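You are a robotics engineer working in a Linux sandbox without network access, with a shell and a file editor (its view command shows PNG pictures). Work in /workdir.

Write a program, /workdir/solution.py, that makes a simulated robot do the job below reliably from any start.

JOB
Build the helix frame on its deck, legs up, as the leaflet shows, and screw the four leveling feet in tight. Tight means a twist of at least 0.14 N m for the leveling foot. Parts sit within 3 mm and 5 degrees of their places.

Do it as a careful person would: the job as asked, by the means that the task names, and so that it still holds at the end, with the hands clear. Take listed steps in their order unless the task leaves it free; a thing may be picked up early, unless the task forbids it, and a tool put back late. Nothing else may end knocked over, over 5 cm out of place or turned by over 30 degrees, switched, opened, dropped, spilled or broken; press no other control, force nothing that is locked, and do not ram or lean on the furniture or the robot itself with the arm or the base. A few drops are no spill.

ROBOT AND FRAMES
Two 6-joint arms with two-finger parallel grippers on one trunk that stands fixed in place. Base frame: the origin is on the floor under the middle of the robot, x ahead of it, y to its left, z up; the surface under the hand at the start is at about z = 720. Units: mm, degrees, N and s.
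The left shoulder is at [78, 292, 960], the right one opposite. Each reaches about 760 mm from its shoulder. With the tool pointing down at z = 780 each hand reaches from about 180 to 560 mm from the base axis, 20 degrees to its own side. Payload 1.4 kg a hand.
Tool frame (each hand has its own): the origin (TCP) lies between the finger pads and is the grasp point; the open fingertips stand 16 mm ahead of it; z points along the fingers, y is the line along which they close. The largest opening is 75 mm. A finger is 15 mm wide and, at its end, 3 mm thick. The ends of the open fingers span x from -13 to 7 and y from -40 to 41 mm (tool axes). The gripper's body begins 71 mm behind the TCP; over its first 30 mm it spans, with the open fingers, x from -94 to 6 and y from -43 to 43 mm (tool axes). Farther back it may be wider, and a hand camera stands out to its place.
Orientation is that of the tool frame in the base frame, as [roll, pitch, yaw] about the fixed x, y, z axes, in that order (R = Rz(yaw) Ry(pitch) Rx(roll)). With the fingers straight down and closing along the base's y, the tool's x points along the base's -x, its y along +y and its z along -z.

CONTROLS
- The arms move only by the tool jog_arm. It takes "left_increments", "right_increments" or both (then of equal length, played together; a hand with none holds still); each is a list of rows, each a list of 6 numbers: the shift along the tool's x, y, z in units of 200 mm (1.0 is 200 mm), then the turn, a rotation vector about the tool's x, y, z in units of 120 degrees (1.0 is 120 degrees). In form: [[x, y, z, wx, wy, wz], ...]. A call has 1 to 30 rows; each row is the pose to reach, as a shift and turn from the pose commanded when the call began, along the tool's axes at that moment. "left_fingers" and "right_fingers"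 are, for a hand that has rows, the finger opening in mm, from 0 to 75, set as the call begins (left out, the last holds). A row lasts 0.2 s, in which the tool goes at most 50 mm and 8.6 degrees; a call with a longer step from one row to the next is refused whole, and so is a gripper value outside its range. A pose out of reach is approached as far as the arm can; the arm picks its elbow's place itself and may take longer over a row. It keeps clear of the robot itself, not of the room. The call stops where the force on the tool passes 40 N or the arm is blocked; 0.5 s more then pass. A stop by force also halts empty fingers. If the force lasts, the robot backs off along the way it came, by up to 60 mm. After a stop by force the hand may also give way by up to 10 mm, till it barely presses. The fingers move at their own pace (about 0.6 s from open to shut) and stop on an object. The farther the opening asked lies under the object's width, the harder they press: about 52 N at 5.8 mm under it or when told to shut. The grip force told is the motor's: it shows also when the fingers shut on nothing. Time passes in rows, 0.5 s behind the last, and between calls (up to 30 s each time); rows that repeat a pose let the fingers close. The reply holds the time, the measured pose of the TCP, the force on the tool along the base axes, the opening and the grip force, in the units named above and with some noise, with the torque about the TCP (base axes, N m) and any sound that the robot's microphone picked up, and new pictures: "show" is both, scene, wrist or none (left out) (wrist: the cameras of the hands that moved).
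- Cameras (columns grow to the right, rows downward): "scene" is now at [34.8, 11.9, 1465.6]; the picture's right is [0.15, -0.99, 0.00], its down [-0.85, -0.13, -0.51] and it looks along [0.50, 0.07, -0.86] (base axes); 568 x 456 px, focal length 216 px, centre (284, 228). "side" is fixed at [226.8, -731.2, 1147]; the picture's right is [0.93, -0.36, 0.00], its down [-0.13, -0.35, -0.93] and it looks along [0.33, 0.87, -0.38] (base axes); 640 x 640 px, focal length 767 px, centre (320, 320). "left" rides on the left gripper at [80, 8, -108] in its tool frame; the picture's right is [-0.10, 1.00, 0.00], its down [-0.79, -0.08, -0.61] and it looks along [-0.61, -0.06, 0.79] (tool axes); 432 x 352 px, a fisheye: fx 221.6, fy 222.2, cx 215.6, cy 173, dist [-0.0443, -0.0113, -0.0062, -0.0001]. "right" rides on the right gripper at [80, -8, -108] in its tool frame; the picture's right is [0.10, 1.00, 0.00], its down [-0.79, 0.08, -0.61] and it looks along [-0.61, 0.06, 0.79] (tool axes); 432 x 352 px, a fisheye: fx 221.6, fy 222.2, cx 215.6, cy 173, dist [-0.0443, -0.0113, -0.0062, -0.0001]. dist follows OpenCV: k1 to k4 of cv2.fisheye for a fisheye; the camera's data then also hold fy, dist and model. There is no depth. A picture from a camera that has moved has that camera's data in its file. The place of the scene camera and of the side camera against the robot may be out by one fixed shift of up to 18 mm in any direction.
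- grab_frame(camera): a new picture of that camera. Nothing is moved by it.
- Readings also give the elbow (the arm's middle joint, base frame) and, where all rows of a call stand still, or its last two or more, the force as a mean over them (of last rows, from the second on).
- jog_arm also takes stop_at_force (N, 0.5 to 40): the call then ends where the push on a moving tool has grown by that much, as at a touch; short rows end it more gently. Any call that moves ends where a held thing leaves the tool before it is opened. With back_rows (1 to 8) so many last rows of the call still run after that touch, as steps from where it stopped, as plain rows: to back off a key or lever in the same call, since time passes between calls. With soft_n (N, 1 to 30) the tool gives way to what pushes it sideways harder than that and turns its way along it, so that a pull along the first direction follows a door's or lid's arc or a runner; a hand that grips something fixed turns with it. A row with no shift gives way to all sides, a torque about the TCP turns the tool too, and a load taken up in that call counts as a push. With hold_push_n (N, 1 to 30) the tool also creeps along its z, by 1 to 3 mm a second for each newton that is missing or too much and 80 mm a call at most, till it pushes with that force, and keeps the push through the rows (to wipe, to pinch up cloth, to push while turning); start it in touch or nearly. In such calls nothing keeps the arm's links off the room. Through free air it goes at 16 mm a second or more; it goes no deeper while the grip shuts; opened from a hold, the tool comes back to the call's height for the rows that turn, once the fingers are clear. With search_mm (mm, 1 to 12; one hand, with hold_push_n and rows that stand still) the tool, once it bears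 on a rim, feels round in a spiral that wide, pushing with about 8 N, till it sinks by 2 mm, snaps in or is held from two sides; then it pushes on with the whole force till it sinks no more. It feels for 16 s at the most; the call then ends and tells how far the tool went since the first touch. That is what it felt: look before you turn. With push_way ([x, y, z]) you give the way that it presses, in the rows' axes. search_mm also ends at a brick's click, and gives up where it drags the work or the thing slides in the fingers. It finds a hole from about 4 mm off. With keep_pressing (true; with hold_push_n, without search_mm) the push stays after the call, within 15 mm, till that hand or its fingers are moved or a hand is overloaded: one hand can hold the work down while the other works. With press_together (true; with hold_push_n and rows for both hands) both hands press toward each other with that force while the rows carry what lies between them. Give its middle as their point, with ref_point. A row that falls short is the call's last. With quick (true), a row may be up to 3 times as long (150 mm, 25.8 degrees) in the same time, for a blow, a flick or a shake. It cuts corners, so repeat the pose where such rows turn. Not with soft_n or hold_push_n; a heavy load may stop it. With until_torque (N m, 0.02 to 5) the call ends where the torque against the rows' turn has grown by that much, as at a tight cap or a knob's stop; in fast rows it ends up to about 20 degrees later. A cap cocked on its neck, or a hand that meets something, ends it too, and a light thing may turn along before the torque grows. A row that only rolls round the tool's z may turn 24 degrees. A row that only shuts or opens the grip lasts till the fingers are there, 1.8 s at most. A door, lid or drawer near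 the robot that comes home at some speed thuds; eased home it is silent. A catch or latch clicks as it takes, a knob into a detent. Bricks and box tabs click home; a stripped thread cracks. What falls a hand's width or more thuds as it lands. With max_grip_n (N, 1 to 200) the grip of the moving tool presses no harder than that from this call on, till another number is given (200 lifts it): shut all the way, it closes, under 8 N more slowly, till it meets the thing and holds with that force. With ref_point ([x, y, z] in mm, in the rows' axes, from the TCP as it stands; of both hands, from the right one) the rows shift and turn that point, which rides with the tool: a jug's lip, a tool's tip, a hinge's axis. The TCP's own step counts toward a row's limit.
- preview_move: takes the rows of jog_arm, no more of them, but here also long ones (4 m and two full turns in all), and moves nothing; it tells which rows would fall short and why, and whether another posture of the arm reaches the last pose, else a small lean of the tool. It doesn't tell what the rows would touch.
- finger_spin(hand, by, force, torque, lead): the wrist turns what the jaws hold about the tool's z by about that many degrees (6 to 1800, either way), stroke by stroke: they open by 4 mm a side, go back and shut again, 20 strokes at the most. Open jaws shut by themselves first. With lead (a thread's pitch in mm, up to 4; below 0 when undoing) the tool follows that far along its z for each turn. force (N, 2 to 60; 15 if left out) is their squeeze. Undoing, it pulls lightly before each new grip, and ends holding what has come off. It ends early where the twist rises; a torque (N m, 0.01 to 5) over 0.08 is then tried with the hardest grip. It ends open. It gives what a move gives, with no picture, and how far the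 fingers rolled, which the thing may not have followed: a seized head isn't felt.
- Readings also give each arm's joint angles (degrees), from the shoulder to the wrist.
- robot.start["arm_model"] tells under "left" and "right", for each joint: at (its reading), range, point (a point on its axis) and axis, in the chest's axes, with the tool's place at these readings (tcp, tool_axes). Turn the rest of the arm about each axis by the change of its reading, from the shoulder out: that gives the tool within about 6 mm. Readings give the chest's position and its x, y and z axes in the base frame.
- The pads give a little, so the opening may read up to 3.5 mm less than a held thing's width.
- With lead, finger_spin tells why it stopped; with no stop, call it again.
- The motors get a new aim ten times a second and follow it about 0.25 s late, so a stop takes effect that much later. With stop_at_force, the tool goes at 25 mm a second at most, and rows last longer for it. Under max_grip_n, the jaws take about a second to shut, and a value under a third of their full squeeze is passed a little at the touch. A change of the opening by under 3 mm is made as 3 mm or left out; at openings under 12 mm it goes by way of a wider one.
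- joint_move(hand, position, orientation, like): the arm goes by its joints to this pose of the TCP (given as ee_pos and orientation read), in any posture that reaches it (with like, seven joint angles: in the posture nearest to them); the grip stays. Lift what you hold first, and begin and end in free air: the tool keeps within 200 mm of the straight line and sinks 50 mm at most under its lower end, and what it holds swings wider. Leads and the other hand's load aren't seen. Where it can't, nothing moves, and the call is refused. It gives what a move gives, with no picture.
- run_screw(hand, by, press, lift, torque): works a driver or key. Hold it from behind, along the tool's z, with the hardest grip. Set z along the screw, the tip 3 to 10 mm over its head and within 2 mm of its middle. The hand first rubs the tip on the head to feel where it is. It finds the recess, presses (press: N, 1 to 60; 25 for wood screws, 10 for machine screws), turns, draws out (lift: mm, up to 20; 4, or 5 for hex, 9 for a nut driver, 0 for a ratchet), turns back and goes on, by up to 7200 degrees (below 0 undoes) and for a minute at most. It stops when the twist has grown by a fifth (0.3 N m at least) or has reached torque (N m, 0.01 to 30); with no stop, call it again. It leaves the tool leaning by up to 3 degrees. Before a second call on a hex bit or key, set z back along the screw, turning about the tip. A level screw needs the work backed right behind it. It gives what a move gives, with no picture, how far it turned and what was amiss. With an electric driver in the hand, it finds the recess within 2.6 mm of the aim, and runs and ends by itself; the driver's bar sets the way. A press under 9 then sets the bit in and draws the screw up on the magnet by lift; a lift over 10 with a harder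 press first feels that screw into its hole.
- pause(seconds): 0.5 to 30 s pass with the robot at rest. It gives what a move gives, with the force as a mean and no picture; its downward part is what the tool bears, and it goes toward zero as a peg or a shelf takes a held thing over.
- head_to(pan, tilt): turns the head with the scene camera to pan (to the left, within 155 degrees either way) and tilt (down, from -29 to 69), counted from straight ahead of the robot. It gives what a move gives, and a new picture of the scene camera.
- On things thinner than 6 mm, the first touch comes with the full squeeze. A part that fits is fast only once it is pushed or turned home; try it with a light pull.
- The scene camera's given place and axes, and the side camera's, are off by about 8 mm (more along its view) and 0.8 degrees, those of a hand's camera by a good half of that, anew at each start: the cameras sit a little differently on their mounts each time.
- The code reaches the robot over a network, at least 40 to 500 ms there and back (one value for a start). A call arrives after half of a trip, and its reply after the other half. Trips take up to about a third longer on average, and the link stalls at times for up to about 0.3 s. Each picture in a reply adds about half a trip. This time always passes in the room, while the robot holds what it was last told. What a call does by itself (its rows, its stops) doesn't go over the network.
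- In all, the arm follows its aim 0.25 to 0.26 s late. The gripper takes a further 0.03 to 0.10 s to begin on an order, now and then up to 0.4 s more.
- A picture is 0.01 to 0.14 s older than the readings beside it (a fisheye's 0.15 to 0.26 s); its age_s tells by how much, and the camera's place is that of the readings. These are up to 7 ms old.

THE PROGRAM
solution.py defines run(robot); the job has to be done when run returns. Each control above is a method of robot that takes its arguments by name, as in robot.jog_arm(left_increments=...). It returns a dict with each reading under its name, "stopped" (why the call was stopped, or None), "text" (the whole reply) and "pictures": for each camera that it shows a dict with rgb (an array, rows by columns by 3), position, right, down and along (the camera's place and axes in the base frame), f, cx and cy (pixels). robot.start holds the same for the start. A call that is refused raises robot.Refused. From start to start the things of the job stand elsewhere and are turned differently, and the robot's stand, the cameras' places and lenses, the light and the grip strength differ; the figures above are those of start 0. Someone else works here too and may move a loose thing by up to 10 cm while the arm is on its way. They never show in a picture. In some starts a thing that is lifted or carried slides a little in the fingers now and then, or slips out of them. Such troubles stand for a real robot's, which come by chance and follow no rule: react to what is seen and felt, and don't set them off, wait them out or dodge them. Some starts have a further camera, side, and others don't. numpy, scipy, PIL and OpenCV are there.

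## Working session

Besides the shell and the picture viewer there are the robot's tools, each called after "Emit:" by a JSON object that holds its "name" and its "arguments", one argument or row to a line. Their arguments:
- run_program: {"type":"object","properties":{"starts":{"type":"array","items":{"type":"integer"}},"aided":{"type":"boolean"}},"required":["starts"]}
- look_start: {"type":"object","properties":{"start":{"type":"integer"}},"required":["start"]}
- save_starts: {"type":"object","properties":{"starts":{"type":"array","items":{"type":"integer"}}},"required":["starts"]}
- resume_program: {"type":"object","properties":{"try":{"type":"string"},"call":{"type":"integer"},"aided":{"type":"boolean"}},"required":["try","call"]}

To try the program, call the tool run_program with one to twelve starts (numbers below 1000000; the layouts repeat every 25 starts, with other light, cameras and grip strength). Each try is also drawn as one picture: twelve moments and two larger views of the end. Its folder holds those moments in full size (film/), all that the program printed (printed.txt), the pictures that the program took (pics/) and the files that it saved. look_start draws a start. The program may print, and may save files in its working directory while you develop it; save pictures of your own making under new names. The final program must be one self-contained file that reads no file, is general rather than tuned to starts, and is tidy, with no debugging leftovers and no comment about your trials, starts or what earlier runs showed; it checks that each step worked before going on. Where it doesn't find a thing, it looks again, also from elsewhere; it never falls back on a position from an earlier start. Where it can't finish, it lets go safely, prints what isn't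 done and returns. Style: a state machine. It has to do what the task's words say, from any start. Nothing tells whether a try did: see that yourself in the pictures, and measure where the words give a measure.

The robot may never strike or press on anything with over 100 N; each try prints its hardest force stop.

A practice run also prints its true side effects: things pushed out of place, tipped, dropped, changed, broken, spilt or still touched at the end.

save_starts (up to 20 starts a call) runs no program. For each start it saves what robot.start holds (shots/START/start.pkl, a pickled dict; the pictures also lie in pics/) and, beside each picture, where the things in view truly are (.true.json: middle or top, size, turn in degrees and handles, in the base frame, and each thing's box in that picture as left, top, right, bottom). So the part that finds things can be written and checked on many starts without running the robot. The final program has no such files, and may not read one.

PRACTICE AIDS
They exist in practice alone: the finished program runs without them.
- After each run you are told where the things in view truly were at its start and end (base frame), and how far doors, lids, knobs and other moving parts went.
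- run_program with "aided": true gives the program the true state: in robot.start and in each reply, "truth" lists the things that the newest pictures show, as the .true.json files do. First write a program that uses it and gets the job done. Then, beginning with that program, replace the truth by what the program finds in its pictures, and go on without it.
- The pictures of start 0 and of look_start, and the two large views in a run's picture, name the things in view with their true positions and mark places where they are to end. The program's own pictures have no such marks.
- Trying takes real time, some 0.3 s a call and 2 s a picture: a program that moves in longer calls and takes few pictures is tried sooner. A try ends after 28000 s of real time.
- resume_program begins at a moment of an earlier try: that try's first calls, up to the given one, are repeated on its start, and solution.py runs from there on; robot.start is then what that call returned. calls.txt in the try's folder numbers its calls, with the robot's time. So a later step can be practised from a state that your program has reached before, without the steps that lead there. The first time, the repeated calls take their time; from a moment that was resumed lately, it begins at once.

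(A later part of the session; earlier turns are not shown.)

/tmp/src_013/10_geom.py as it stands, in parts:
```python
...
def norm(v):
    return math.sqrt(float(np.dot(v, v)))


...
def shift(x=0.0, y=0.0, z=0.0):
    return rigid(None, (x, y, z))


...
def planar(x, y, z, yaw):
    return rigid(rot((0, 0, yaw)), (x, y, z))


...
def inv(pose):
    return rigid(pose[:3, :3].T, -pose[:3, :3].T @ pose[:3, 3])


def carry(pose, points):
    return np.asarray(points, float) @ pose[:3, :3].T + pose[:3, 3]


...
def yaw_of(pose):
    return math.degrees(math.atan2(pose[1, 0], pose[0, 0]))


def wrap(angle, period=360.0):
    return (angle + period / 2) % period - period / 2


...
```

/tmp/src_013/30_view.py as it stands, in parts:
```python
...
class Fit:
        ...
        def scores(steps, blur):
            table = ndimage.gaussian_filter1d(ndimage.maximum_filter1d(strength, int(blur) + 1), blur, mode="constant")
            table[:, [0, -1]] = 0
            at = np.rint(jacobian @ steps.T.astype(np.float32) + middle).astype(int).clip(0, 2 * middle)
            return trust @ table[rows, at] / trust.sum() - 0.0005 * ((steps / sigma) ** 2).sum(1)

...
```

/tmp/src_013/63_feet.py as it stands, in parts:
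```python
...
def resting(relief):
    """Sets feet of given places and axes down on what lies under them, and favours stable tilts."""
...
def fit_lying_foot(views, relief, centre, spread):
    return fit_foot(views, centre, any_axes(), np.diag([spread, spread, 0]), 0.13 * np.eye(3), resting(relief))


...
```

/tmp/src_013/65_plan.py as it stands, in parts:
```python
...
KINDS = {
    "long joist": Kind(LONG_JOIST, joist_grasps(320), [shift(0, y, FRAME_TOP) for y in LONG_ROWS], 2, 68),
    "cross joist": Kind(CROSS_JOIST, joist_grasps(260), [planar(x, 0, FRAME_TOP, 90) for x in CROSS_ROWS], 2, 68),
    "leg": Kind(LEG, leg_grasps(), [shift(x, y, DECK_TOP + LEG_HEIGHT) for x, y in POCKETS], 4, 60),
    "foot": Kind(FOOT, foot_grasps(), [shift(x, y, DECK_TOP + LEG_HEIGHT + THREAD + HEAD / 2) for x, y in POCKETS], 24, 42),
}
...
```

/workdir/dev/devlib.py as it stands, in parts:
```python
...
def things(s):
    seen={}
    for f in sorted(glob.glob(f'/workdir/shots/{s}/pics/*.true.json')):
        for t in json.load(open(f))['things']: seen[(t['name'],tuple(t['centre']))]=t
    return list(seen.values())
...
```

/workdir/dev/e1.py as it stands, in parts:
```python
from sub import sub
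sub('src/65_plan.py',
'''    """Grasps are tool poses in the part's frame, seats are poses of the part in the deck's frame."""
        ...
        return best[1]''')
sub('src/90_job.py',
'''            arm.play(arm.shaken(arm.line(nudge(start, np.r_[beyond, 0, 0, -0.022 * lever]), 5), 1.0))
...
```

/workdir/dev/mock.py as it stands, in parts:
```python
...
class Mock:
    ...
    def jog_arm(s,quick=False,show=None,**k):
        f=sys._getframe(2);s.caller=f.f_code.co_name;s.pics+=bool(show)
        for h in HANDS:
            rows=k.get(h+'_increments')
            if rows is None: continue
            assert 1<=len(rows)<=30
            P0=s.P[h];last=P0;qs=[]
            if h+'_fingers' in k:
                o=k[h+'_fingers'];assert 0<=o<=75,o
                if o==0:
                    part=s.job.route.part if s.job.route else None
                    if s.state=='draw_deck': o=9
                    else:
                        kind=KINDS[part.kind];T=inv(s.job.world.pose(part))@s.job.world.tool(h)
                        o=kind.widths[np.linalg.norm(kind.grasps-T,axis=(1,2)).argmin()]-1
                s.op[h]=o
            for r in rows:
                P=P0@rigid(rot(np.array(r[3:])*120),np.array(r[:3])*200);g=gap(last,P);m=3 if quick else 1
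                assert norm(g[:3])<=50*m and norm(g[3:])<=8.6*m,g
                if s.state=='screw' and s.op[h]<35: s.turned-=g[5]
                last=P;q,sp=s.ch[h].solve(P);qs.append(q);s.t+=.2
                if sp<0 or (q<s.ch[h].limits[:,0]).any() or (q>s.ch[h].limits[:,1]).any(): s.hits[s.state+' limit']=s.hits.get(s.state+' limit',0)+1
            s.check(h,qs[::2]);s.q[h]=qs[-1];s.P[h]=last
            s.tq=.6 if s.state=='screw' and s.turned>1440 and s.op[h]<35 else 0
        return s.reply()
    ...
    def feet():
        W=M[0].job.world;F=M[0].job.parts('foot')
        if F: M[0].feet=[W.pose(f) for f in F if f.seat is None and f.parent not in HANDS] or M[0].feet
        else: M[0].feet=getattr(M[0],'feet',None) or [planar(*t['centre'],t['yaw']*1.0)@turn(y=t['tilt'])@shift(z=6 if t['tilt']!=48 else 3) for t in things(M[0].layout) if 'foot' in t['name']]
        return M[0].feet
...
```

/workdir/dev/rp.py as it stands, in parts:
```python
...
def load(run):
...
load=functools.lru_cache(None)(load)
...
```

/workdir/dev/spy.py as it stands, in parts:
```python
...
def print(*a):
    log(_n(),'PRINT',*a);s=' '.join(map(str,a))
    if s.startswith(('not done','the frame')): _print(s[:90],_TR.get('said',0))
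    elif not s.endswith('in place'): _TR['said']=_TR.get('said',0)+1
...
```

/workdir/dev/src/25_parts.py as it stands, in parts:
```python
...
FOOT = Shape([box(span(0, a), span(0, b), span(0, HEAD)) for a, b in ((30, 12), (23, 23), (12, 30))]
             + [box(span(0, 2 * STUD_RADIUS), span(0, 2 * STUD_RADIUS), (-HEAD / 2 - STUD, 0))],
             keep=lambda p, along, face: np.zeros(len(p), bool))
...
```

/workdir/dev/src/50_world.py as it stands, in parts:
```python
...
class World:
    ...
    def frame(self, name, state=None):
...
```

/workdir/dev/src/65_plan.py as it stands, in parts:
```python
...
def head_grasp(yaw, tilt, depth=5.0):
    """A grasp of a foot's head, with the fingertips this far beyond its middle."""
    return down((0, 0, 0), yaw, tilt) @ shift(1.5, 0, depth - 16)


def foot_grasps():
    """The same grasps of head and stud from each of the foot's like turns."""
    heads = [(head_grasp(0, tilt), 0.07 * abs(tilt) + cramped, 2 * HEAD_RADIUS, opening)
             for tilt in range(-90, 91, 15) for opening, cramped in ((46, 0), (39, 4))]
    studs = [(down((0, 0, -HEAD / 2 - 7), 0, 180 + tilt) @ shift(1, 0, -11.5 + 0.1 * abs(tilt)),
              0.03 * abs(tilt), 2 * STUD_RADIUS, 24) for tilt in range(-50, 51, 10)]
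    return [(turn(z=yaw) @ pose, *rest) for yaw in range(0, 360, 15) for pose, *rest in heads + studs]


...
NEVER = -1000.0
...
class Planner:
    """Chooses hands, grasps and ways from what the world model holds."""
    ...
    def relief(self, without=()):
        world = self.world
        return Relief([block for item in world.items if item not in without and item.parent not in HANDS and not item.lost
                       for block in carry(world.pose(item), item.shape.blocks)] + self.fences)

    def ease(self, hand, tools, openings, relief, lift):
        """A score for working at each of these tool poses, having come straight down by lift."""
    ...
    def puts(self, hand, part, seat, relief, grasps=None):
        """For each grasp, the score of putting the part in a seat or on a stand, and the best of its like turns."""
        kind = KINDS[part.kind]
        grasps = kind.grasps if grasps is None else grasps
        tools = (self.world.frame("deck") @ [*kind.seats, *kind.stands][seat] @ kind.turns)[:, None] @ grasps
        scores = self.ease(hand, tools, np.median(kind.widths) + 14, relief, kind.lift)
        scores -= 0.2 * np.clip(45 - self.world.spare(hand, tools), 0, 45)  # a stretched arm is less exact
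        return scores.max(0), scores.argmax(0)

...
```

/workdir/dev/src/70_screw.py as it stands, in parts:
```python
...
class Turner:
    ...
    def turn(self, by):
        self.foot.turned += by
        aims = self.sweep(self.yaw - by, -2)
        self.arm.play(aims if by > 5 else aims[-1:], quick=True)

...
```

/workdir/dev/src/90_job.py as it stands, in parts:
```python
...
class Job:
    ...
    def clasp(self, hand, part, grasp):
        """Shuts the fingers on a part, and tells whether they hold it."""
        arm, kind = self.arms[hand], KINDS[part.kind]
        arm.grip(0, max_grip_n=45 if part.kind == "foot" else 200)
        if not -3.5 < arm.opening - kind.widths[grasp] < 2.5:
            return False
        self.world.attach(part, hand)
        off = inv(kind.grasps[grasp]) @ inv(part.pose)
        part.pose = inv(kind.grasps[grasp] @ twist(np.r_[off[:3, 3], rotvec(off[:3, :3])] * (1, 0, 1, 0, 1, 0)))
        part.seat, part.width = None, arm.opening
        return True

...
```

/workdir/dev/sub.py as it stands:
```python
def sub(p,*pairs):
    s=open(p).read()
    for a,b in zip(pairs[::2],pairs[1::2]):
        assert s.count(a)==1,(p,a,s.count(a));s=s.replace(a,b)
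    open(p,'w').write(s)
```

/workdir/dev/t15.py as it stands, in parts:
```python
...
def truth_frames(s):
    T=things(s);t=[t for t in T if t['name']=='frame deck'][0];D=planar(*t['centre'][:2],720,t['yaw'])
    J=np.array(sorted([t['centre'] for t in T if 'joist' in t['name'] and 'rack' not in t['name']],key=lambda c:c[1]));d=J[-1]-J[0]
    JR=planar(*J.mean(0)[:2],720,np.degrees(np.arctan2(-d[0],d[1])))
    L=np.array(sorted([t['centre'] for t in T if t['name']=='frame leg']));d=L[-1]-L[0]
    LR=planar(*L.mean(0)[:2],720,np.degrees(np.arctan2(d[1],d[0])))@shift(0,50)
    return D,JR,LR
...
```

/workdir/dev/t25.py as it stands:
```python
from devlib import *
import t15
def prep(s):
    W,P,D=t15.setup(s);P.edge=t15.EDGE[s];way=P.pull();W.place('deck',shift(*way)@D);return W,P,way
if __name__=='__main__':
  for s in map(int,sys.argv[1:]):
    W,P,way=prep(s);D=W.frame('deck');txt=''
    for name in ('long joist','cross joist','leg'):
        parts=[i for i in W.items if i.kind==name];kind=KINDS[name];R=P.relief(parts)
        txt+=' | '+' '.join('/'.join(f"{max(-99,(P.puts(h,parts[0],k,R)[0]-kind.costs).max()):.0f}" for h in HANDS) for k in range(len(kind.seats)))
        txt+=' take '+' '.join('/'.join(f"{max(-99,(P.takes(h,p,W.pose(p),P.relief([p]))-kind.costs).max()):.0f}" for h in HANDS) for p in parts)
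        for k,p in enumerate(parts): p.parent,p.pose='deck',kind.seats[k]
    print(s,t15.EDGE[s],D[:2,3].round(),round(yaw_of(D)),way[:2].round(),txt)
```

View /tmp/a.png

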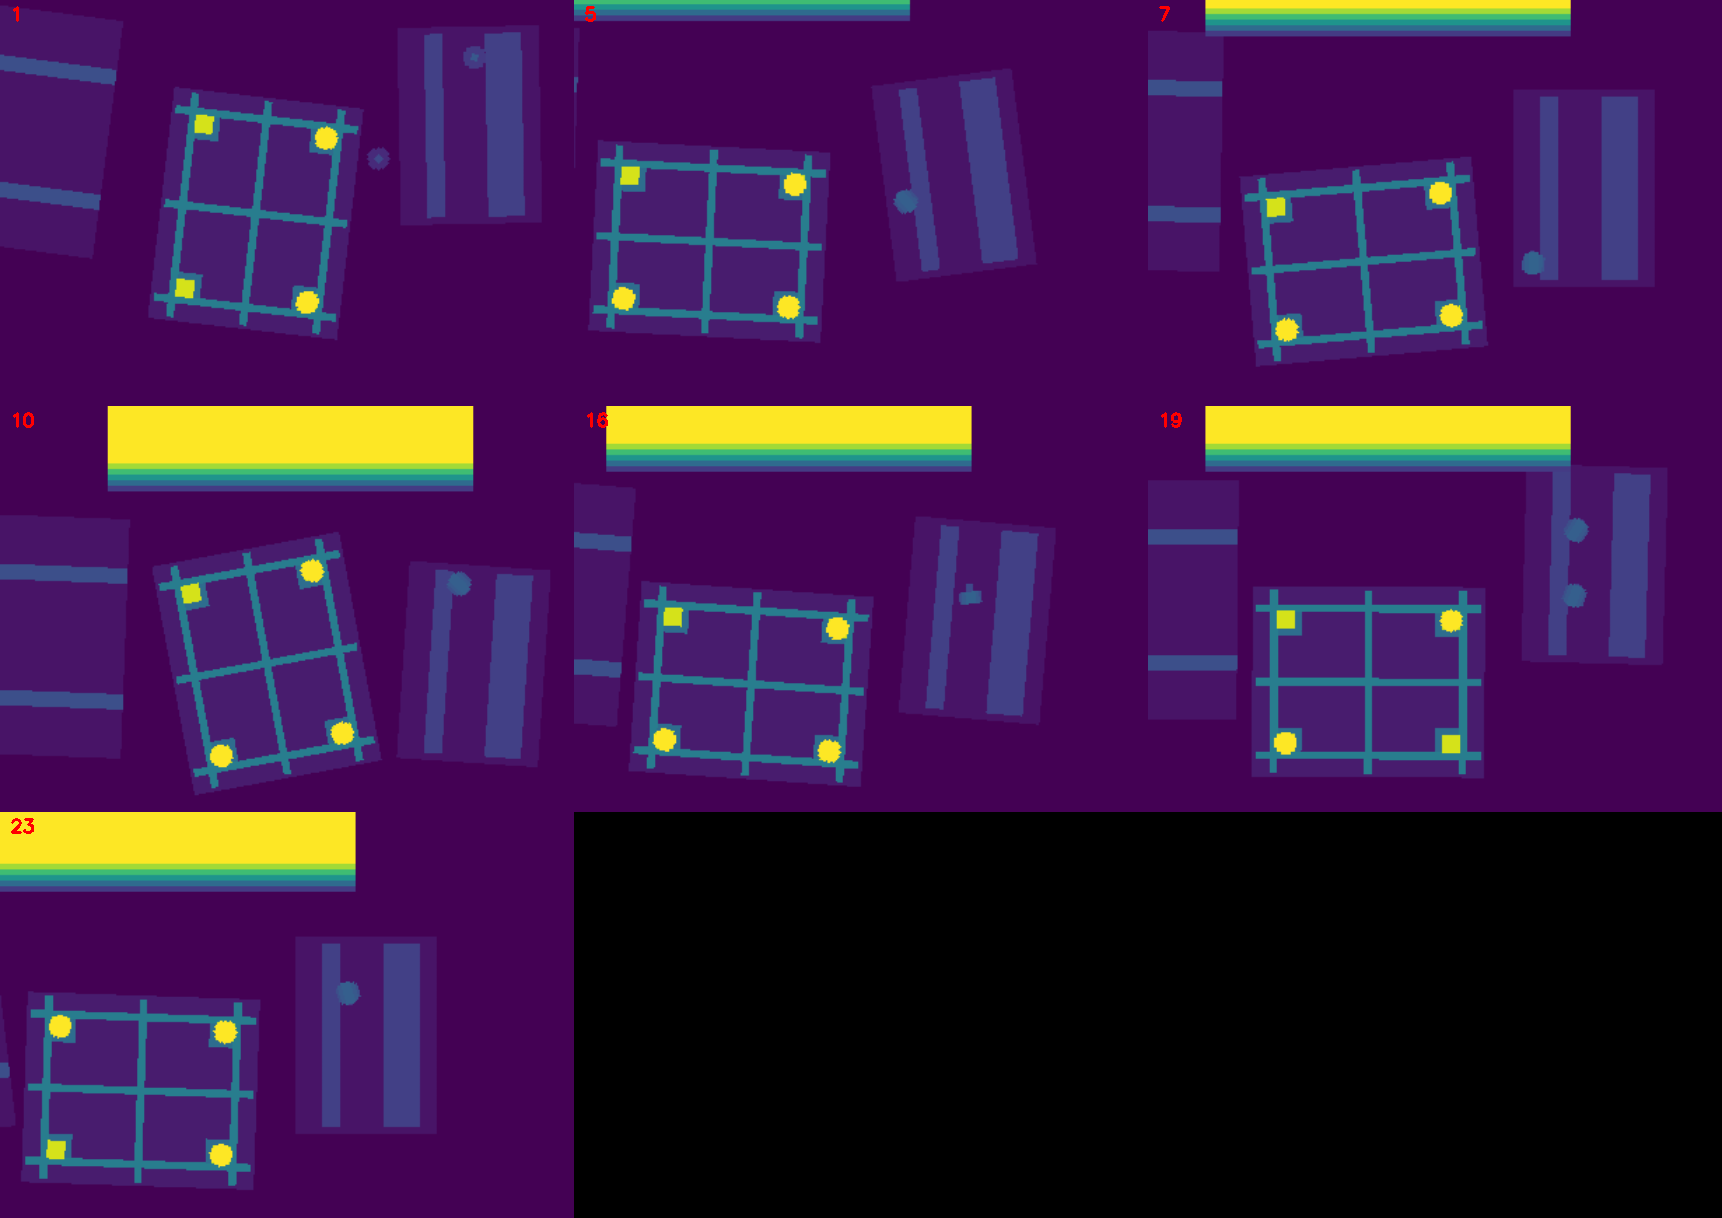

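```bash
cd /workdir/dev && cat src/63_feet.py; python3 - <<'E'
from devlib import *
import t15
for s in range(25):
    LR=t15.truth_frames(s)[2]
    print(s,' '.join(f"({carry(inv(LR),t['centre'])[0]:.0f},{carry(inv(LR),t['centre'])[1]:.0f},{carry(inv(LR),t['centre'])[2]:.0f} t{t['tilt']:.0f} y{wrap(t['yaw']-yaw_of(LR)):.0f})" for t in things(s) if 'foot' in t['name']))
E
```

```text
# ---------------------------------------------------------------- finding the feet

PAD_RADIUS = 11.2  # the raised disc on a foot's head
RIM_HIGH, RIM_LOW = 5.0, -5.0  # where the head's knurled wall ends
STABLE_TILTS = np.array([0, 48, 94, 180])  # on its stud, on stud and rim, on its rim, on its head
RIM = np.arange(28) * 2 * math.pi / 28


def lengthen(vectors):
    return vectors / (np.linalg.norm(vectors, axis=-1, keepdims=True) + 1e-9)


def spokes(axes, sight):
    """Unit vectors all round each axis, the first one square to the line of sight."""
    side = lengthen(np.cross(axes, sight + 1e-3))
    return np.cos(RIM)[:, None] * side[:, None] + np.sin(RIM)[:, None] * np.cross(axes, side)[:, None]


def darkness(rgb):
    """High on dark grey, low on wood even in shadow; shadows add a constant."""
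    red, blue = np.log(rgb[..., 0] + 6), np.log(rgb[..., 2] + 6)
    return -(red + 0.7 * (red - blue))


class Patch:
    """What a view shows round one point, as by a plain camera that looks straight at it."""

    CELL, HALF = 0.7, 70

    def __init__(self, view, point):
        self.point, self.range = point, norm(point - view.pose[:3, 3])
        self.axes = aligned(view.pose, unit(point - view.pose[:3, 3]))[:3, :3]
        steps = np.arange(-self.HALF, self.HALF + 1) * self.CELL
        pixels = view.pixels(point + steps[None, :, None] * self.axes[:, 0] + steps[:, None, None] * self.axes[:, 1])
        rgb, clear = view.sample(pixels), view.clear(pixels, view.open)
        self.dark = np.where(clear, darkness(rgb), np.nan)
        self.shine = np.where(clear, np.log(rgb[..., 2] + 6), np.nan)
        self.seen = clear[self.HALF - 22:self.HALF + 23, self.HALF - 22:self.HALF + 23].mean()
        self.step = max(1.0, 1.1 * self.range / view.focal[0])

    def at(self, image, points):
        xy = points[..., :2] * (self.range / self.CELL / (self.range + points[..., 2:])) + self.HALF + 0.5
        cell = np.clip(xy, 0, 2 * self.HALF).astype(np.int32)
        return image[cell[..., 1], cell[..., 0]]

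    def contrast(self, image, points, outward, most):
        outward = lengthen(outward * (1, 1, 0)) * self.step
        return np.nan_to_num(np.clip((self.at(image, points - outward) - self.at(image, points + outward)) / most, -0.4, 1))

    def score(self, centres, axes):
        """How well feet with these middles of the head and axes (stud to pad) match the picture."""
        centres, axes = (centres - self.point) @ self.axes, axes @ self.axes
        sight = lengthen(centres + (0, 0, self.range))
        facing = -(axes * sight).sum(1)
        round_ = spokes(axes, sight)
        toward = -(round_ * sight[:, None]).sum(2)
        end = np.where(toward * facing[:, None] > 0, -1, 1)
        rim = centres[:, None] + HEAD_RADIUS * round_ + np.where(end > 0, RIM_HIGH, RIM_LOW)[..., None] * axes[:, None]
        out = round_ * abs(facing)[:, None, None] + (end * abs(toward))[..., None] * axes[:, None] / (abs(facing) + 1e-3).clip(0.8)[:, None, None]
        flanks = round_[:, [0, 0, 14, 14]]
        sides = centres[:, None] + HEAD_RADIUS * flanks + np.array([2, -4, 2, -4])[:, None] * axes[:, None]
        total = 0.85 * self.contrast(self.dark, rim, out, 0.4).mean(1) + 0.15 * self.contrast(self.dark, sides, flanks, 0.4).mean(1)
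        pad = centres[:, None] + PAD_RADIUS * round_ + HEAD / 2 * axes[:, None]
        total += 0.4 * self.contrast(self.shine, pad, round_, 0.35).mean(1) * np.clip(facing * 3, 0, 1)
        depths = np.array([3.0, 6.5, 10.0])
        stud = centres[:, None] - (HEAD / 2 + depths)[:, None] * axes[:, None]
        shown = (facing[:, None] < 0) | (depths * np.sqrt(1 - facing[:, None] ** 2) > 14 * facing[:, None])
        beside = [self.at(self.shine, stud + sign * 7 * round_[:, :1]) for sign in (1, -1)]
        gleam = np.nan_to_num(np.clip((self.at(self.shine, stud) - np.maximum(*beside) - 0.1) / 0.5, -0.3, 1))
        return total + 0.45 * (gleam * shown).mean(1)


def resting(relief):
    """Sets feet of given places and axes down on what lies under them, and favours stable tilts."""
    rings = [(HEAD / 2, PAD_RADIUS), (RIM_HIGH, HEAD_RADIUS), (RIM_LOW - 1, HEAD_RADIUS), (-HEAD / 2 - STUD, STUD_RADIUS)]

    def rest(centres, axes):
        round_ = spokes(axes, EX)[:, ::2]
        gaps = np.array([relief.above(centres[:, None] + z * axes[:, None] + r * round_, -2).min(1) for z, r in rings])
        in_hole = (axes[:, 2] > 0.98) & (relief.above(centres * (1, 1, 0)) < -TABLE - 20)
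        tilts = np.degrees(np.arccos(axes[:, 2].clip(-1, 1)))
        stable = np.exp(-((tilts[:, None] - STABLE_TILTS) / 6) ** 2).max(1)
        return centres - np.where(in_hole, gaps[2], gaps.min(0))[:, None] * EZ, 0.1 * stable
    return rest


def fit_foot(views, centre, axes, spread, swing, adjust):
    """The likeliest pose of a foot near centre with an axis near one of axes, and its score.

    spread is a matrix that turns unit noise into errors of place, swing the error of the axis.
    """
    patches = [patch for patch in (Patch(view, centre) for view in views) if patch.seen > 0.3]
    if not patches:
        return None, 0.0
    rng = np.random.default_rng(0)
    centres, axes = np.tile(centre, (2400, 1)), np.resize(axes, (2400, 3))
    for scale, kept in ((1.0, 100), (0.4, 60), (0.25, 30), (0.15, 15), (0.08, 1)):
        noise = rng.normal(size=(2, len(axes), 3)) * scale * (np.arange(len(axes)) % 12 > 0)[:, None]
        centres, axes = centres + noise[0] @ spread.T, lengthen(axes + noise[1] @ swing.T)
        centres, favour = adjust(centres, axes)
        scores = sum(patch.score(centres, axes) for patch in patches) / sum(patch.seen for patch in patches)
        best = np.argsort(-scores - favour)[:kept]
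        centres, axes = np.repeat(centres[best], 12, 0), np.repeat(axes[best], 12, 0)
    return aligned(shift(*centres[0]), axes[0]), scores[best[0]]


def any_axes():
    """Axes that a foot at rest may have."""
    tilts = np.radians([*np.repeat(STABLE_TILTS, (2, 3, 3, 2)), 20, 70, 125, 155])
    return np.array([(math.sin(t) * math.cos(y), math.sin(t) * math.sin(y), math.cos(t)) for y in RIM for t in tilts])


def fit_lying_foot(views, relief, centre, spread):
    return fit_foot(views, centre, any_axes(), np.diag([spread, spread, 0]), 0.13 * np.eye(3), resting(relief))


def dark_spots(views, region, count):
    """Places near the table, within a mask on GRID, that look dark and about a foot wide."""
    total, weight = np.zeros(GRID.shape[:2]), np.zeros(GRID.shape[:2])
    for view in views:
        pixels = view.pixels(np.dstack([GRID, np.full(GRID.shape[:2], TABLE + 16)]))
        dark, clear = darkness(view.sample(pixels)), view.clear(pixels, view.open)
        blob = cv2.morphologyEx(dark, cv2.MORPH_TOPHAT, cv2.getStructuringElement(cv2.MORPH_ELLIPSE, (13, 13)))
        total += cv2.GaussianBlur(np.minimum(blob, 0.8), (0, 0), 2.2) * clear
        weight += clear
    score = total / (weight + 0.3) * region
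    peaks = np.argwhere((score == ndimage.maximum_filter(score, 7)) & (score > 0.1))
    return [np.r_[GRID[i, j], TABLE + 16] for i, j in sorted(peaks, key=lambda at: -score[tuple(at)])[:count]]


def near(pose, spread, swing):
    """Favours feet that are close to a pose."""
    def keep(centres, axes):
        off = ((centres - pose[:3, 3]) @ np.linalg.inv(spread).T) ** 2
        return centres, -0.012 * (off.sum(1) + ((axes - pose[:3, 2]) ** 2).sum(1) / math.radians(swing) ** 2)
    return keep
0 (-95,80,19 t0 y93) (-120,10,19 t0 y123) (93,98,19 t0 y-148) (44,-3,19 t0 y-129)
1 (5,15,19 t0 y63) (-46,131,13 t180 y135) (27,96,19 t0 y-177) (97,-9,19 t180 y83)
2 (-108,89,19 t0 y-171) (-30,3,19 t0 y41) (104,14,21 t94 y-10) (36,107,13 t0 y6)
3 (1,-0,19 t0 y91) (-90,7,19 t0 y-18) (97,90,19 t0 y-127) (84,11,19 t0 y-101)
4 (-108,14,21 t94 y-32) (-34,105,13 t0 y-163) (-53,-10,19 t180 y-118) (75,118,13 t180 y6)
5 (100,-9,19 t180 y-170) (88,108,13 t0 y-154) (-27,74,17 t48 y-147) (-26,6,19 t0 y-91)
6 (-86,0,19 t0 y-133) (-95,95,19 t0 y56) (118,109,13 t0 y-174) (66,93,19 t0 y143)
7 (-37,-5,19 t0 y123) (-103,73,17 t47 y177) (25,23,19 t0 y-84) (85,82,19 t0 y-56)
8 (-105,50,23 t0 y-90) (-38,-4,19 t180 y-117) (60,-7,19 t180 y-81) (79,108,13 t0 y-96)
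9 (14,-3,19 t0 y12) (-95,133,13 t180 y4) (-62,7,19 t0 y166) (110,4,19 t0 y146)
10 (-100,80,19 t0 y104) (-20,114,15 t164 y27) (56,16,19 t0 y-47) (111,26,17 t48 y52)
11 (-49,21,19 t0 y-98) (22,79,19 t0 y148) (-46,105,13 t0 y168) (83,-4,19 t0 y69)
12 (-105,51,23 t0 y-90) (-56,17,19 t0 y-156) (62,2,19 t0 y-168) (-10,107,13 t0 y5)
13 (-100,-9,19 t180 y26) (78,0,19 t0 y61) (23,83,19 t0 y76) (80,98,19 t0 y-39)
14 (-76,4,21 t94 y-178) (25,98,19 t0 y108) (-51,92,19 t0 y28) (61,3,19 t0 y9)
15 (-14,98,19 t0 y-97) (-79,-2,19 t0 y44) (-15,18,19 t0 y71) (123,84,19 t0 y-175)
16 (37,13,21 t94 y-170) (-25,78,19 t0 y88) (48,126,15 t95 y-142) (-24,5,19 t0 y-35)
17 (-31,119,13 t180 y153) (-14,-8,19 t0 y-77) (-118,148,13 t180 y27) (59,82,19 t0 y-114)
18 (-106,20,19 t0 y-75) (32,104,13 t0 y26) (-19,-4,19 t0 y-31) (101,77,19 t0 y135)
19 (-105,50,23 t0 y-89) (50,26,17 t48 y150) (-115,106,13 t0 y46) (-43,27,17 t48 y162)
20 (-19,105,13 t0 y-23) (-5,-2,19 t0 y-167) (35,50,23 t0 y-90) (87,7,19 t0 y-75)
21 (-58,97,19 t0 y-115) (32,140,13 t0 y-7) (41,-5,19 t180 y-14) (129,6,19 t0 y-166)
22 (-93,120,13 t180 y25) (-102,9,19 t0 y-93) (-16,125,13 t180 y-3) (111,14,19 t0 y71)
23 (-95,79,19 t0 y-112) (58,26,17 t48 y16) (37,128,16 t153 y84) (130,75,17 t48 y-108)
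24 (-96,-3,19 t0 y-97) (-104,51,23 t0 y-110) (27,-4,19 t0 y-107) (101,106,13 t0 y-103)
```

```bash
cd /workdir/dev && cat > e2.py <<'E'
from sub import sub
sub('src/65_plan.py',
'''    return [(turn(z=yaw) @ pose, *rest) for yaw in range(0, 360, 15) for pose, *rest in heads + studs]
''','''    rough = []
    for side, tilt in itertools.product((48, -48, 90, -90), (-30, -10, 10, 30)):
        pose = turn(x=side) @ head_grasp(0, tilt, 8.0)
        across = carry(inv(pose), FOOT.skin)[:, 1]
        rough.append((pose @ shift(y=(across.max() + across.min()) / 2), 5 + 0.07 * abs(tilt), 0, 44))
    return [(turn(z=yaw) @ pose, *rest) for yaw in range(0, 360, 15) for pose, *rest in heads + studs + rough]
''',
'''    """The same grasps of head and stud from each of the foot's like turns."""''',
'''    """The same grasps of head and stud from each like turn. Those of no set width are rough: they serve only to move it."""''',
'''        scores = self.ease(hand, tools, np.median(kind.widths) + 14, relief, kind.lift)
''','''        scores = self.ease(hand, tools, kind.widths.max() + 14, relief, kind.lift)
''',
'''        grasps = kind.grasps if grasps is None else grasps
        tools = (self''','''        grasps, barred = (kind.grasps, NEVER * (kind.widths == 0)) if grasps is None else (grasps, 0)
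        tools = (self''',
'''        return scores.max(0), scores.argmax(0)''','''        return scores.max(0) + barred, scores.argmax(0)''')
sub('src/90_job.py',
'''        if not -3.5 < arm.opening - kind.widths[grasp] < 2.5:
''','''        if not (-3.5 < arm.opening - kind.widths[grasp] < 2.5 if kind.widths[grasp] else arm.opening > 5):
''')
sub('mock.py','''o=kind.widths[np.linalg.norm(kind.grasps-T,axis=(1,2)).argmin()]-1''','''o=(kind.widths[np.linalg.norm(kind.grasps-T,axis=(1,2)).argmin()] or 28)-1''')
E
python3 e2.py && python3 t29.py 1 5 7 10 16 19 23
```

```text
1  cL13 cL14 gR13 gR15 gR10 gR16 fR14 fR16 seats [1, 3] [array([327.,   5.]), array([561., -22.])]
  puts {('left', 1): 16, ('left', 3): 13, ('right', 1): 16, ('right', 3): 13}
  foot [ 512. -272.  727.] [-0.  0. -1.] None False {'left': -1000, 'right': 16} {'left': 9, 'right': 65}
  foot [ 657. -409.  733.] [ 0.  0. -1.] None False {'left': -1000, 'right': 7} {'left': -82, 'right': 45}
5  gR13 gR15 gR16 fRt0 fRt1 fR12 fR14 fR15 seats [1] [array([488., 189.])]
  puts {('left', 1): 16, ('right', 1): 10}
  foot [ 451. -205.  739.] [-0.57 -0.48  0.67] None False {'left': -1000, 'right': -1000} {'left': 46, 'right': 64}
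7  cL15 gR13 gR16 gR16 gR16 fR12 fR14 fR14 seats [1] [array([443.,  86.])]
  puts {('left', 1): 16, ('right', 1): 14}
  foot [ 363. -282.  741.] [-0.73  0.04  0.68] None False {'left': -1000, 'right': -1000} {'left': 43, 'right': 59}
10 4 gR14 gR16 gR16 gR16 fRt3 fR9 fR14 fR15 seats [3] [array([471.,  -4.])]
  puts {('left', 3): 14, ('right', 3): 14}
  foot [ 484. -387.  739.] [0.5  0.55 0.67] None False {'left': -1000, 'right': -1000} {'left': -24, 'right': 70}
16 ok
19  cL15 cL16 gR13 gR15 gR16 gR16 fR16 fR16 seats [1, 2] [array([ 256., -164.]), array([433.,  72.])]
  puts {('left', 1): 14, ('left', 2): 16, ('right', 1): 16, ('right', 2): 14}
  foot [ 561. -343.  739.] [-0.63  0.39  0.67] None False {'left': -1000, 'right': -1000} {'left': -27, 'right': 64}
  foot [ 468. -340.  739.] [-0.7   0.25  0.67] None False {'left': -1000, 'right': -1000} {'left': -12, 'right': 67}
23 6 gR9 gR13 gR16 gR16 fR12 fRt-7 fR9 fR12 seats [0] [array([257., 189.])]
  puts {('left', 0): 16, ('right', 0): 14}
  foot [ 480. -228.  739.] [0.71 0.2  0.67] None False {'left': -1000, 'right': -1000} {'left': 39, 'right': 61}
```

```bash
cd /workdir/dev && cat > t30.py <<'E'
from devlib import *
from t25 import prep
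import t15
def footpose(t,R):
    P=planar(*t['centre'],t['yaw']*1.0)@turn(y=t['tilt'])
    pts=carry(P,FOOT.skin)[:,:2]
    P[:2,3]-=(pts.max(0)+pts.min(0))/2-P[:2,3] if 0 else 0
    P=P@shift(z=6)
    P[:3,3]=resting(R)(P[None,:3,3],P[None,:3,2])[0][0]
    return P
for s in (5,7,10,16,19,23,14,2,4):
    W,P,way=prep(s);W.items=[i for i in W.items if i.kind not in('foot','leg')];R=P.relief();kind=KINDS['foot']
    for t in things(s):
        if 'foot' in t['name'] and 10<t['tilt']<170:
            p=footpose(t,R);out=[]
            for depth in (5,2,0,-2):
              for op in (46,39):
                Gs=np.array([turn(z=y)@head_grasp(0,tl,depth) for y in range(0,360,15) for tl in range(-90,91,15)])
                out.append(int((P.ease('right',p@Gs,op,R,42)>-500).sum()))
            e=P.ease('right',p@kind.grasps,kind.openings,R,42)
            print(s,t['tilt'],t['centre'],t['size'] if 'size' in t else '',p[:3,3].round(1),out,'rough',(e[kind.widths==0]>-500).sum())
E
python3 t30.py
```

```text
5 48 [453.0, -204.0, 737.0] [30.0, 30.0, 26.0] [ 449.6 -206.9  750.8] [17, 17, 21, 21, 25, 26, 27, 28] rough 12
7 47 [367.0, -282.0, 737.0] [30.0, 30.0, 26.0] [ 362.6 -281.8  750.1] [21, 24, 26, 26, 26, 29, 28, 31] rough 18
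10 164 [358.0, -293.0, 735.0] [30.0, 30.0, 26.0] [ 359.5 -292.4  729.5] [0, 0, 0, 0, 0, 0, 0, 0] rough 0
10 48 [483.0, -389.0, 737.0] [30.0, 30.0, 26.0] [ 486.  -385.7  752.1] [13, 13, 16, 18, 18, 18, 20, 21] rough 12
16 94 [471.0, -297.0, 741.0] [30.0, 30.0, 26.0] [ 465.  -297.5  740.9] [0, 0, 1, 3, 2, 5, 4, 7] rough 34
16 95 [491.0, -186.0, 735.0] [30.0, 30.0, 26.0] [ 486.  -189.3  735.2] [1, 3, 6, 6, 6, 8, 7, 10] rough 24
19 48 [563.0, -344.0, 737.0] [30.0, 30.0, 26.0] [ 559.2 -341.6  749.3] [12, 11, 14, 15, 16, 18, 18, 20] rough 1
19 48 [470.0, -341.0, 737.0] [30.0, 30.0, 26.0] [ 465.8 -339.5  751.3] [19, 19, 22, 23, 27, 28, 28, 31] rough 10
23 48 [478.0, -229.0, 737.0] [30.0, 30.0, 26.0] [ 482.3 -227.8  750.4] [10, 10, 13, 13, 15, 16, 16, 17] rough 7
23 153 [457.0, -127.0, 736.0] [30.0, 30.0, 26.0] [ 457.3 -124.3  731.2] [0, 0, 0, 0, 0, 0, 0, 0] rough 0
23 48 [550.0, -180.0, 737.0] [30.0, 30.0, 26.0] [ 548.6 -184.2  749.5] [6, 6, 8, 9, 13, 15, 14, 16] rough 4
14 94 [362.0, -313.0, 741.0] [30.0, 30.0, 26.0] [ 356.1 -314.   741.3] [0, 6, 2, 6, 3, 9, 4, 9] rough 34
2 94 [465.0, -376.0, 741.0] [30.0, 30.0, 26.0] [ 470.5 -378.3  741.1] [0, 0, 1, 1, 1, 2, 2, 2] rough 34
4 94 [272.0, -363.0, 741.0] [30.0, 30.0, 26.0] [ 276.8 -366.6  741.2] [0, 2, 0, 4, 1, 4, 1, 4] rough 0
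```

```bash
cd /workdir/dev && ls /workdir/runs; ls t*.py; grep -l "fit_lying_foot" t*.py; cat rp.py | head -60
```

```text
003_start2
004_start0
005_start18
005_start2
005_start21
005_start6
006_start18
006_start6
007_start18
007_start2
007_start21
007_start6
008_start2
008_start43
008_start6
009_start2
009_start21
009_start23
009_start4
009_start43
009_start6
010_start11
010_start43
010_start6
011_start29
011_start30
011_start32
011_start33
011_start35
011_start41
011_start42
011_start48
012_start0
012_start11
012_start18
012_start6
013_start0
013_start11
013_start6
014_start11
014_start6
015_start11
t1.py
t10.py
t11.py
t12.py
t13.py
t14.py
t15.py
t16.py
t17.py
t18.py
t19.py
t2.py
t20.py
t21.py
t22.py
t23.py
t24.py
t25.py
t26.py
t27.py
t28.py
t29.py
t3.py
t30.py
t4.py
t5.py
t6.py
t7.py
t8.py
t9.py
t18.py
"""replays a run with its own solution.py and stores the state before every observe in RUN/obs.pkl;
   load(run) gives (R, obs); state(R,o) rebuilds a World of the present source for one of them."""
from devlib import *
import copy
class Done(Exception): pass
class Fake:
    class Refused(Exception): pass
    def __init__(s,R): s.R=R;s.start=R[0][2];s.n=0
    def __getattr__(s,name):
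        def call(**k):
            s.n+=1
            if s.n>=len(s.R) or s.R[s.n][0]!=name: raise Done(f'{s.n} {name}')
            return dict(s.R[s.n][2])
        return call
def rundir(run): return run if os.path.isdir(str(run)) else glob.glob(f'/workdir/runs/{run}')[0]
def make(run):
    d=rundir(run);R=records(d);g={'OFFLINE':True,'__name__':'sol'};exec(compile(open(d+'/solution.py').read(),'sol','exec'),g)
    g['log']=lambda *a:None;g['_print']=lambda *a:None;robot=Fake(R);obs=[];W=g['World'];oo=W.observe;ov=W.view
    def view(self,reply,camera):
        v=ov(self,reply,camera);v.call=next(i for i in range(robot.n,-1,-1) if camera in (R[i][2].get('pictures') or {}) and R[i][2]['pictures'][camera] is reply['pictures'][camera]);return v
    def observe(self,views,free=None,wide=False):
        obs.append(dict(n=robot.n,mean=self.mean.copy(),cov=self.cov.copy(),angles=dict(self.angles),openings=dict(self.openings),wide=wide,
            items=[(i.kind,i.parent,i.pose.copy(),i.seat,i.lost) for i in self.items],views=[(v.camera,v.call) for v in views],
            free={self.items.index(i):s for i,s in (free or {}).items()},scene=self.scene_camera))
        return oo(self,views,free,wide)
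    W.observe=observe;W.view=view
    try: g['run'](robot)
    except Done as e: print('replay ended',e)
    pickle.dump(obs,open(d+'/obs.pkl','wb'))
def load(run):
    d=rundir(run)
    if os.path.exists(d+'/obs.stream'):
        O=[];f=open(d+'/obs.stream','rb')
        while True:
            try: O.append(pickle.load(f));O[-1]['cov']=O[-1]['cov'].astype(float)
            except Exception: return records(d),O
    if not os.path.exists(d+'/obs.pkl'): make(run)
    return records(d),pickle.load(open(d+'/obs.pkl','rb'))
def state(R,o):
    W=World(R[0][2]);W.mean,W.cov,W.angles,W.openings,W.scene_camera=o['mean'].copy(),o['cov'].copy(),dict(o['angles']),dict(o['openings']),o['scene']
    for k,p,pose,seat,lost in o['items']:
        sh=DECK if k=='deck' else {'joist rack':JOIST_RACK,'leg rack':LEG_RACK}[p] if k=='rack' else KINDS[k].shape
        it=Item(k,sh,p,pose.copy());it.seat,it.lost=seat,lost;W.items.append(it)
    return W,[W.view(R[c][2],cam) for cam,c in o['views']],{W.items[i]:s for i,s in o['free'].items()}
def redo(R,o):
    W,V,F=state(R,o);old=W.accept(W.measure(V,F,o['wide']));return W,old,F
load=functools.lru_cache(None)(load)
def show(pairs,sc=2,cols=3,crop=None):
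    ims=[]
    for run,n in [(r,n) for r,ns in pairs for n in ns]:
        R,O=load(run)
        o=next(o for o in O if o['n']==n);W,V,F=state(R,o)
        keep={i:i.pose for i in F};fit=W.measure(V,F,o['wide'])
        for i,p in keep.items(): i.pose=p
        im=overlay(fit,0,sc)
        if crop and F:
            i=list(F)[0];c=(V[0].pixels(carry(W.pose(i),(0,0,-25 if i.kind=='leg' else 0)))*sc).astype(int);im=cv2.getRectSubPix(im,(crop,crop),(float(c[0]),float(c[1])))
        cv2.putText(im,str(n),(5,20),0,.7,(0,255,255),2);ims.append(im)
    sheet(ims,cols)
if __name__=='__main__':
```

```bash
cd /workdir/dev && cat t18.py; cat spy.py; cat rec.py
```

```text
from t15 import *
data=pickle.load(open('/tmp/feet.pkl','rb'));ims=[]
def draw(v,P,sc=200):
    p=v.pixels(P[:3,3]);d=norm(v.pose[:3,3]-P[:3,3]);r=int(222*36/d)
    c=cv2.getRectSubPix(np.ascontiguousarray(v.rgb[:,:,::-1]),(2*r,2*r),(float(p[0]),float(p[1])))
    c=cv2.resize(c,(sc,sc),interpolation=cv2.INTER_CUBIC);c=np.clip(c*1.6,0,255).astype(np.uint8)
    for z,rad,col in((HEAD/2,PAD_RADIUS,(0,255,0)),(-HEAD/2,15,(0,0,255)),(-HEAD/2-12,4,(255,200,0))):
        for q in (v.pixels(carry(P,np.c_[rad*np.cos(RIM),rad*np.sin(RIM),RIM*0+z]))-p)*sc/(2*r)+sc/2: cv2.circle(c,(int(q[0]),int(q[1])),1,col,-1)
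    return c
if __name__=='__main__':
  for s,(W,views) in data.items():
    t0=time.time();P=Planner(W);rel=P.relief();L=W.frame('leg rack');LT=truth_frames(s%25)[2]
    region=(abs(carry(inv(L),np.dstack([GRID,GRID[...,0]*0+720]))[...,:2]-(0,40))<(180,130)).all(-1)
    T=[(carry(L@inv(LT),t['centre']),t['tilt']) for t in things(s%25) if 'foot' in t['name']]
    out=[]
    for c in dark_spots(views[:3],region,8):
        F,sc=fit_lying_foot(views[:3],rel,c,5)
        if F is None: continue
        mid=carry(F,(0,0,-6));t=min(T,key=lambda t:norm(t[0]-mid));e=mid-t[0]
        if norm(e)<15:
            out.append(f'{sc:.2f} t{t[1]}:{np.degrees(np.arccos(F[2,2])):.0f} {e.round().astype(int)}')
            ims.append(draw(max(views[:3],key=lambda v:Patch(v,F[:3,3]).seen-Patch(v,F[:3,3]).range/500),F,190))
        else: out.append(f'({sc:.2f})')
    print(s,' | '.join(out),round(time.time()-t0,1))
  sheet(ims,8)
# dev only: logging wrappers
import sys as _sys, traceback as _tb
_J=[None]
def _n(): return getattr(_J[0].robot,'n',0)
def _f(a): return '['+' '.join(f'{v:.1f}' for v in np.ravel(a))+']'
_NAMES={'long joist':'long joist','cross joist':'cross joist','leg':'frame leg','foot':'leveling foot'}
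_MID={'long joist':-23.5,'cross joist':-20,'leg':-50,'foot':-6}
_TR={}
def _truth(part):
    """error of the estimate against the truth, relative to the deck"""
    tr=_TR.get('last');dk=_TR.get('deck')
    if not tr or not dk or part.kind not in _NAMES: return ''
    W=_J[0].world;D=planar(*dk['centre'][:2],720,dk['yaw']);E=W.frame('deck')
    if abs(wrap(yaw_of(D)-yaw_of(E)))>90: D=D@turn(z=180)
    P=D@inv(E)@W.pose(part);c=carry(P,(0,0,_MID[part.kind]))
    ts=[t for t in tr if t['name']==_NAMES[part.kind]]
    if not ts: return 'T none'
    t=min(ts,key=lambda t:norm(c-t['centre']))
    return f"T est-true {_f(c-t['centre'])} z{t['centre'][2]:.0f} tilt {t['tilt']}/{np.degrees(np.arccos(np.clip(P[2,2],-1,1))):.0f}"
class Recorder2(Recorder):
    def __getattr__(self,name):
        c=Recorder.__getattr__(self,name)
        def call(**k):
            r=c(**k)
            if r.get('truth') and r.get('pictures'):
                _TR['last']=r['truth']
                for t in r['truth']:
                    if t['name']=='frame deck': _TR['deck']=t
            for p in (r.get('pictures') or {}).values(): p['call']=self.n
            if 'clock' in r: _TR['clock']=r['clock']
            extra=[l for l in r.get('text','').split('\n') if l and not l.startswith(('left','right','clock','chest','head'))]
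            if name!='grab_frame' and (extra or r.get('stopped')): log(self.n,'  !',name,r.get('stopped'),str(extra)[:300])
            return r
        return call
def _wrap_state(name):
    o=getattr(Job,name)
    def f(self):
        r=self.route;log(_n(),f"== {name} t={_TR.get('clock',0):.0f}",'' if r is None or name in('choose','survey') else f'{r.part.kind} {r.hand} seat {r.seat} stop {r.stop} passed {r.passed} score {r.score:.1f} grasp {_f(KINDS[r.part.kind].grasps[r.grasp][:3,2:].T)}' if name=='take' else '')
        return o(self)
    f.__name__=name;setattr(Job,name,f)
for _s in STATES_LOGGED if 'STATES_LOGGED' in globals() else 'survey turn_head find_feet draw_deck choose take hand_over bring seat let_go screw tighten look_again put_back recover give_up finish search set_down inspect'.split():
    if hasattr(Job,_s): _wrap_state(_s)
_oo=World.measure;_oa=World.accept
_OBS=None if globals().get('OFFLINE') else open('obs.stream','wb')
_ov=World.view
def _view(self,reply,camera):
    v=_ov(self,reply,camera);v.call=reply['pictures'][camera].get('call',0);return v
World.view=_view
def _measure(self,views,free=None,wide=False):
    if _OBS:
        _pk.dump(dict(n=_n(),mean=self.mean,cov=self.cov.astype(np.float32),angles=self.angles,openings=self.openings,wide=wide,items=[(i.kind,i.parent,i.pose,i.seat,i.lost) for i in self.items],
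            views=[(v.camera,v.call) for v in views],free={self.items.index(i):s for i,s in (free or {}).items()},scene=self.scene_camera),_OBS);_OBS.flush()
    f=_oo(self,views,free,wide);f.free=free;f.wide=wide;f.prev=_TR.get('prev');_TR['prev']=(_n(),[round(f.amount[i]) for i in free or {}]);return f
def _accept(self,f):
    views,free=f.views,f.free
    h=views[0].camera;b=inv(self.frame('deck'))@self.frame(h+' camera');old={i:i.pose for i in free or {}}
    _oa(self,f)
    log(_n(),'look',h[0],'+'*(len(views)-1),'W'*f.wide,'ok' if f.sound else 'UNSOUND','%.2f/%d'%f.support(view=0),'inn',_f(gap(b,inv(self.frame('deck'))@self.frame(h+' camera'))),
        *[f'| {i.kind} {f.share[i]:.2f}/{f.amount[i]:.0f} d{_f(gap(np.eye(4),inv(old[i])@i.pose))} {_truth(i)}' for i in free or {}],*([f'vs {_TR["prev"][1]}' if not f.wide else f'vs {f.prev[1]}'] if free and _TR['prev'][0]==_n() and (f.prev or [0])[0]==_n() or free and not f.wide and _TR['prev'][1]!=[round(f.amount[i]) for i in free] else []))
    return f
World.measure=_measure;World.accept=_accept
_om=Job.move_foot
def _move_foot(self,foot,pose):
    b=self.world.pose(foot);_om(self,foot,pose);log(_n(),'  foot moved',_f(gap(b,self.world.pose(foot))),_truth(foot))
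Job.move_foot=_move_foot
_of=fit_foot
def fit_foot(*a):
    p,s=_of(*a);log('    fit_foot',len(a[0]),'%.2f'%s,'' if p is None else _f(p[:3,2:].T));return p,s
_omi=Job.misfit;_LM=[None]
def _misfit(self,part,seat):
    m=_omi(self,part,seat)
    if _LM[0]!=(_n(),_f(m)):
        _LM[0]=(_n(),_f(m));log(_n(),'  misfit',_f(m),'F',_f(self.arms[part.parent].reply[part.parent+'_contact_force']) if part.parent in HANDS else '')
    return m
Job.misfit=_misfit
_oc=Job.clasp
def _clasp(self,hand,part,grasp):
    e=gap(self.world.pose(part)@KINDS[part.kind].grasps[grasp],self.arms[hand].tool);ok=_oc(self,hand,part,grasp);log(_n(),'  clasp',ok,self.arms[hand].opening,'err',_f(e));return ok
Job.clasp=_clasp
_ot=Arm.torque;_LT=[None]
def _torque(self,point):
    t=_ot(self,point)
    if _LT[0]!=_n(): _LT[0]=_n();log(_n(),'  torque %.2f'%t,int(_J[0].route.part.turned),'lag6 %.1f'%(self.aim-self.angles)[5],'F',_f(self.reply[self.hand+'_contact_force']),self.opening)
    return t
Arm.torque=_torque
_ost=Planner.stroke
def _stroke(self,foot):
    r=_ost(self,foot);log('  stroke',r[0],r[1],r[2][:1],r[2][-1:]);return r
Planner.stroke=_stroke
_op=Planner.pull
def _pull(self):
    r=_op(self);log('  pull',self.edge,_f(self.world.frame('deck')[:2,3]),'%.1f'%yaw_of(self.world.frame('deck')),_f(r));return r
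Planner.pull=_pull
_print=print
def print(*a):
    log(_n(),'PRINT',*a);s=' '.join(map(str,a))
    if s.startswith(('not done','the frame')): _print(s[:90],_TR.get('said',0))
    elif not s.endswith('in place'): _TR['said']=_TR.get('said',0)+1
_ol=locate
def locate(view,base,items):
    r=_ol(view,base,items);log('  locate',base,'%.2f'%r[1]);return r
_oi=Job.__init__
def _init(self,robot): _J[0]=self;_oi(self,robot)
Job.__init__=_init
def run(robot):
    try: Job(Recorder2(robot) if not globals().get('OFFLINE') else robot).run()
    except Exception as e:
        if globals().get('OFFLINE'): raise
        log(_tb.format_exc());_print('CRASH',repr(e)[:150])
import pickle as _pk, time as _tm
class Recorder:
    """dev only: logs every call and reply"""
    def __init__(self, robot):
        self._r=robot; self.start=robot.start; self.Refused=robot.Refused; self.f=open('rec.pkl','wb'); self.n=0
        _pk.dump(('start',{},self.slim(robot.start)),self.f); self.f.flush()
    def slim(self,r):
        r=dict(r)
        if r.get('pictures'):
            r['pictures']={c:dict(p,rgb=cv2.imencode('.png',np.ascontiguousarray(p['rgb']))[1]) for c,p in r['pictures'].items()}
        return r
    def __getattr__(self,name):
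        def call(**k):
            r=getattr(self._r,name)(**k); self.n+=1
            _pk.dump((name,k,self.slim(r)),self.f); self.f.flush(); return r
        return call
_LOG=open('log.txt','a') if not globals().get('OFFLINE') else None
def log(*a):
    np.set_printoptions(precision=2,suppress=True,linewidth=200)
    _LOG.write(" ".join(map(str,a))+"\n");_LOG.flush()
```

```bash
cd /workdir/dev && cat > t31.py <<'E'
from t15 import *
data=pickle.load(open('/tmp/feet.pkl','rb'));out={}
for s,(W,views) in data.items():
    for i in W.items: i.lost=False
    P=Planner(W);rel=P.relief();L=W.frame('leg rack');LT=truth_frames(s%25)[2]
    for k,t in enumerate(t for t in things(s%25) if 'foot' in t['name']):
        c=carry(L@inv(LT),t['centre'])
        if 10<t['tilt']<170:
            F,sc=fit_lying_foot(views[:3],rel,c,4);F=inv(L)@F;out[s%25,k]=F
            print(s%25,t['tilt'],carry(inv(LT),t['centre']).round(),round(sc,2),F[:3,3].round(),F[:3,2].round(2),carry(F,(0,0,-6)).round())
pickle.dump(out,open('feet_fit.pkl','wb'))
E
python3 t31.py
```

```text
4 94 [-108.   14.   21.] 1.27 [-108.    8.   21.] [-0.09 -0.99 -0.08] [-108.   14.   22.]
5 48 [-27.  74.  17.] 1.13 [-31.  76.  32.] [-0.1   0.73  0.68] [-31.  72.  28.]
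10 164 [-20. 114.  15.] 1.35 [-21. 113.  11.] [ 0.02 -0.04 -1.  ] [-21. 113.  17.]
10 48 [111.  26.  17.] 1.3 [108.  24.  21.] [-0.53 -0.54  0.65] [111.  27.  17.]
16 94 [37. 13. 21.] 1.17 [38.  9. 21.] [-0.02 -1.   -0.08] [38. 15. 22.]
16 95 [ 48. 126.  15.] 0.87 [ 46. 132.  17.] [-0.18  0.98 -0.09] [ 48. 126.  17.]
23 48 [58. 26. 17.] 1.25 [57. 22. 22.] [ 0.04 -0.74  0.67] [57. 27. 18.]
23 153 [ 37. 128.  16.] 1.4 [ 37. 130.  12.] [ 0.3   0.28 -0.91] [ 35. 128.  17.]
23 48 [130.  75.  17.] 1.11 [129.  78.  21.] [0.16 0.73 0.66] [128.  73.  17.]
7 47 [-103.   73.   17.] 1.18 [-101.   75.   22.] [0.42 0.59 0.69] [-104.   72.   18.]
```

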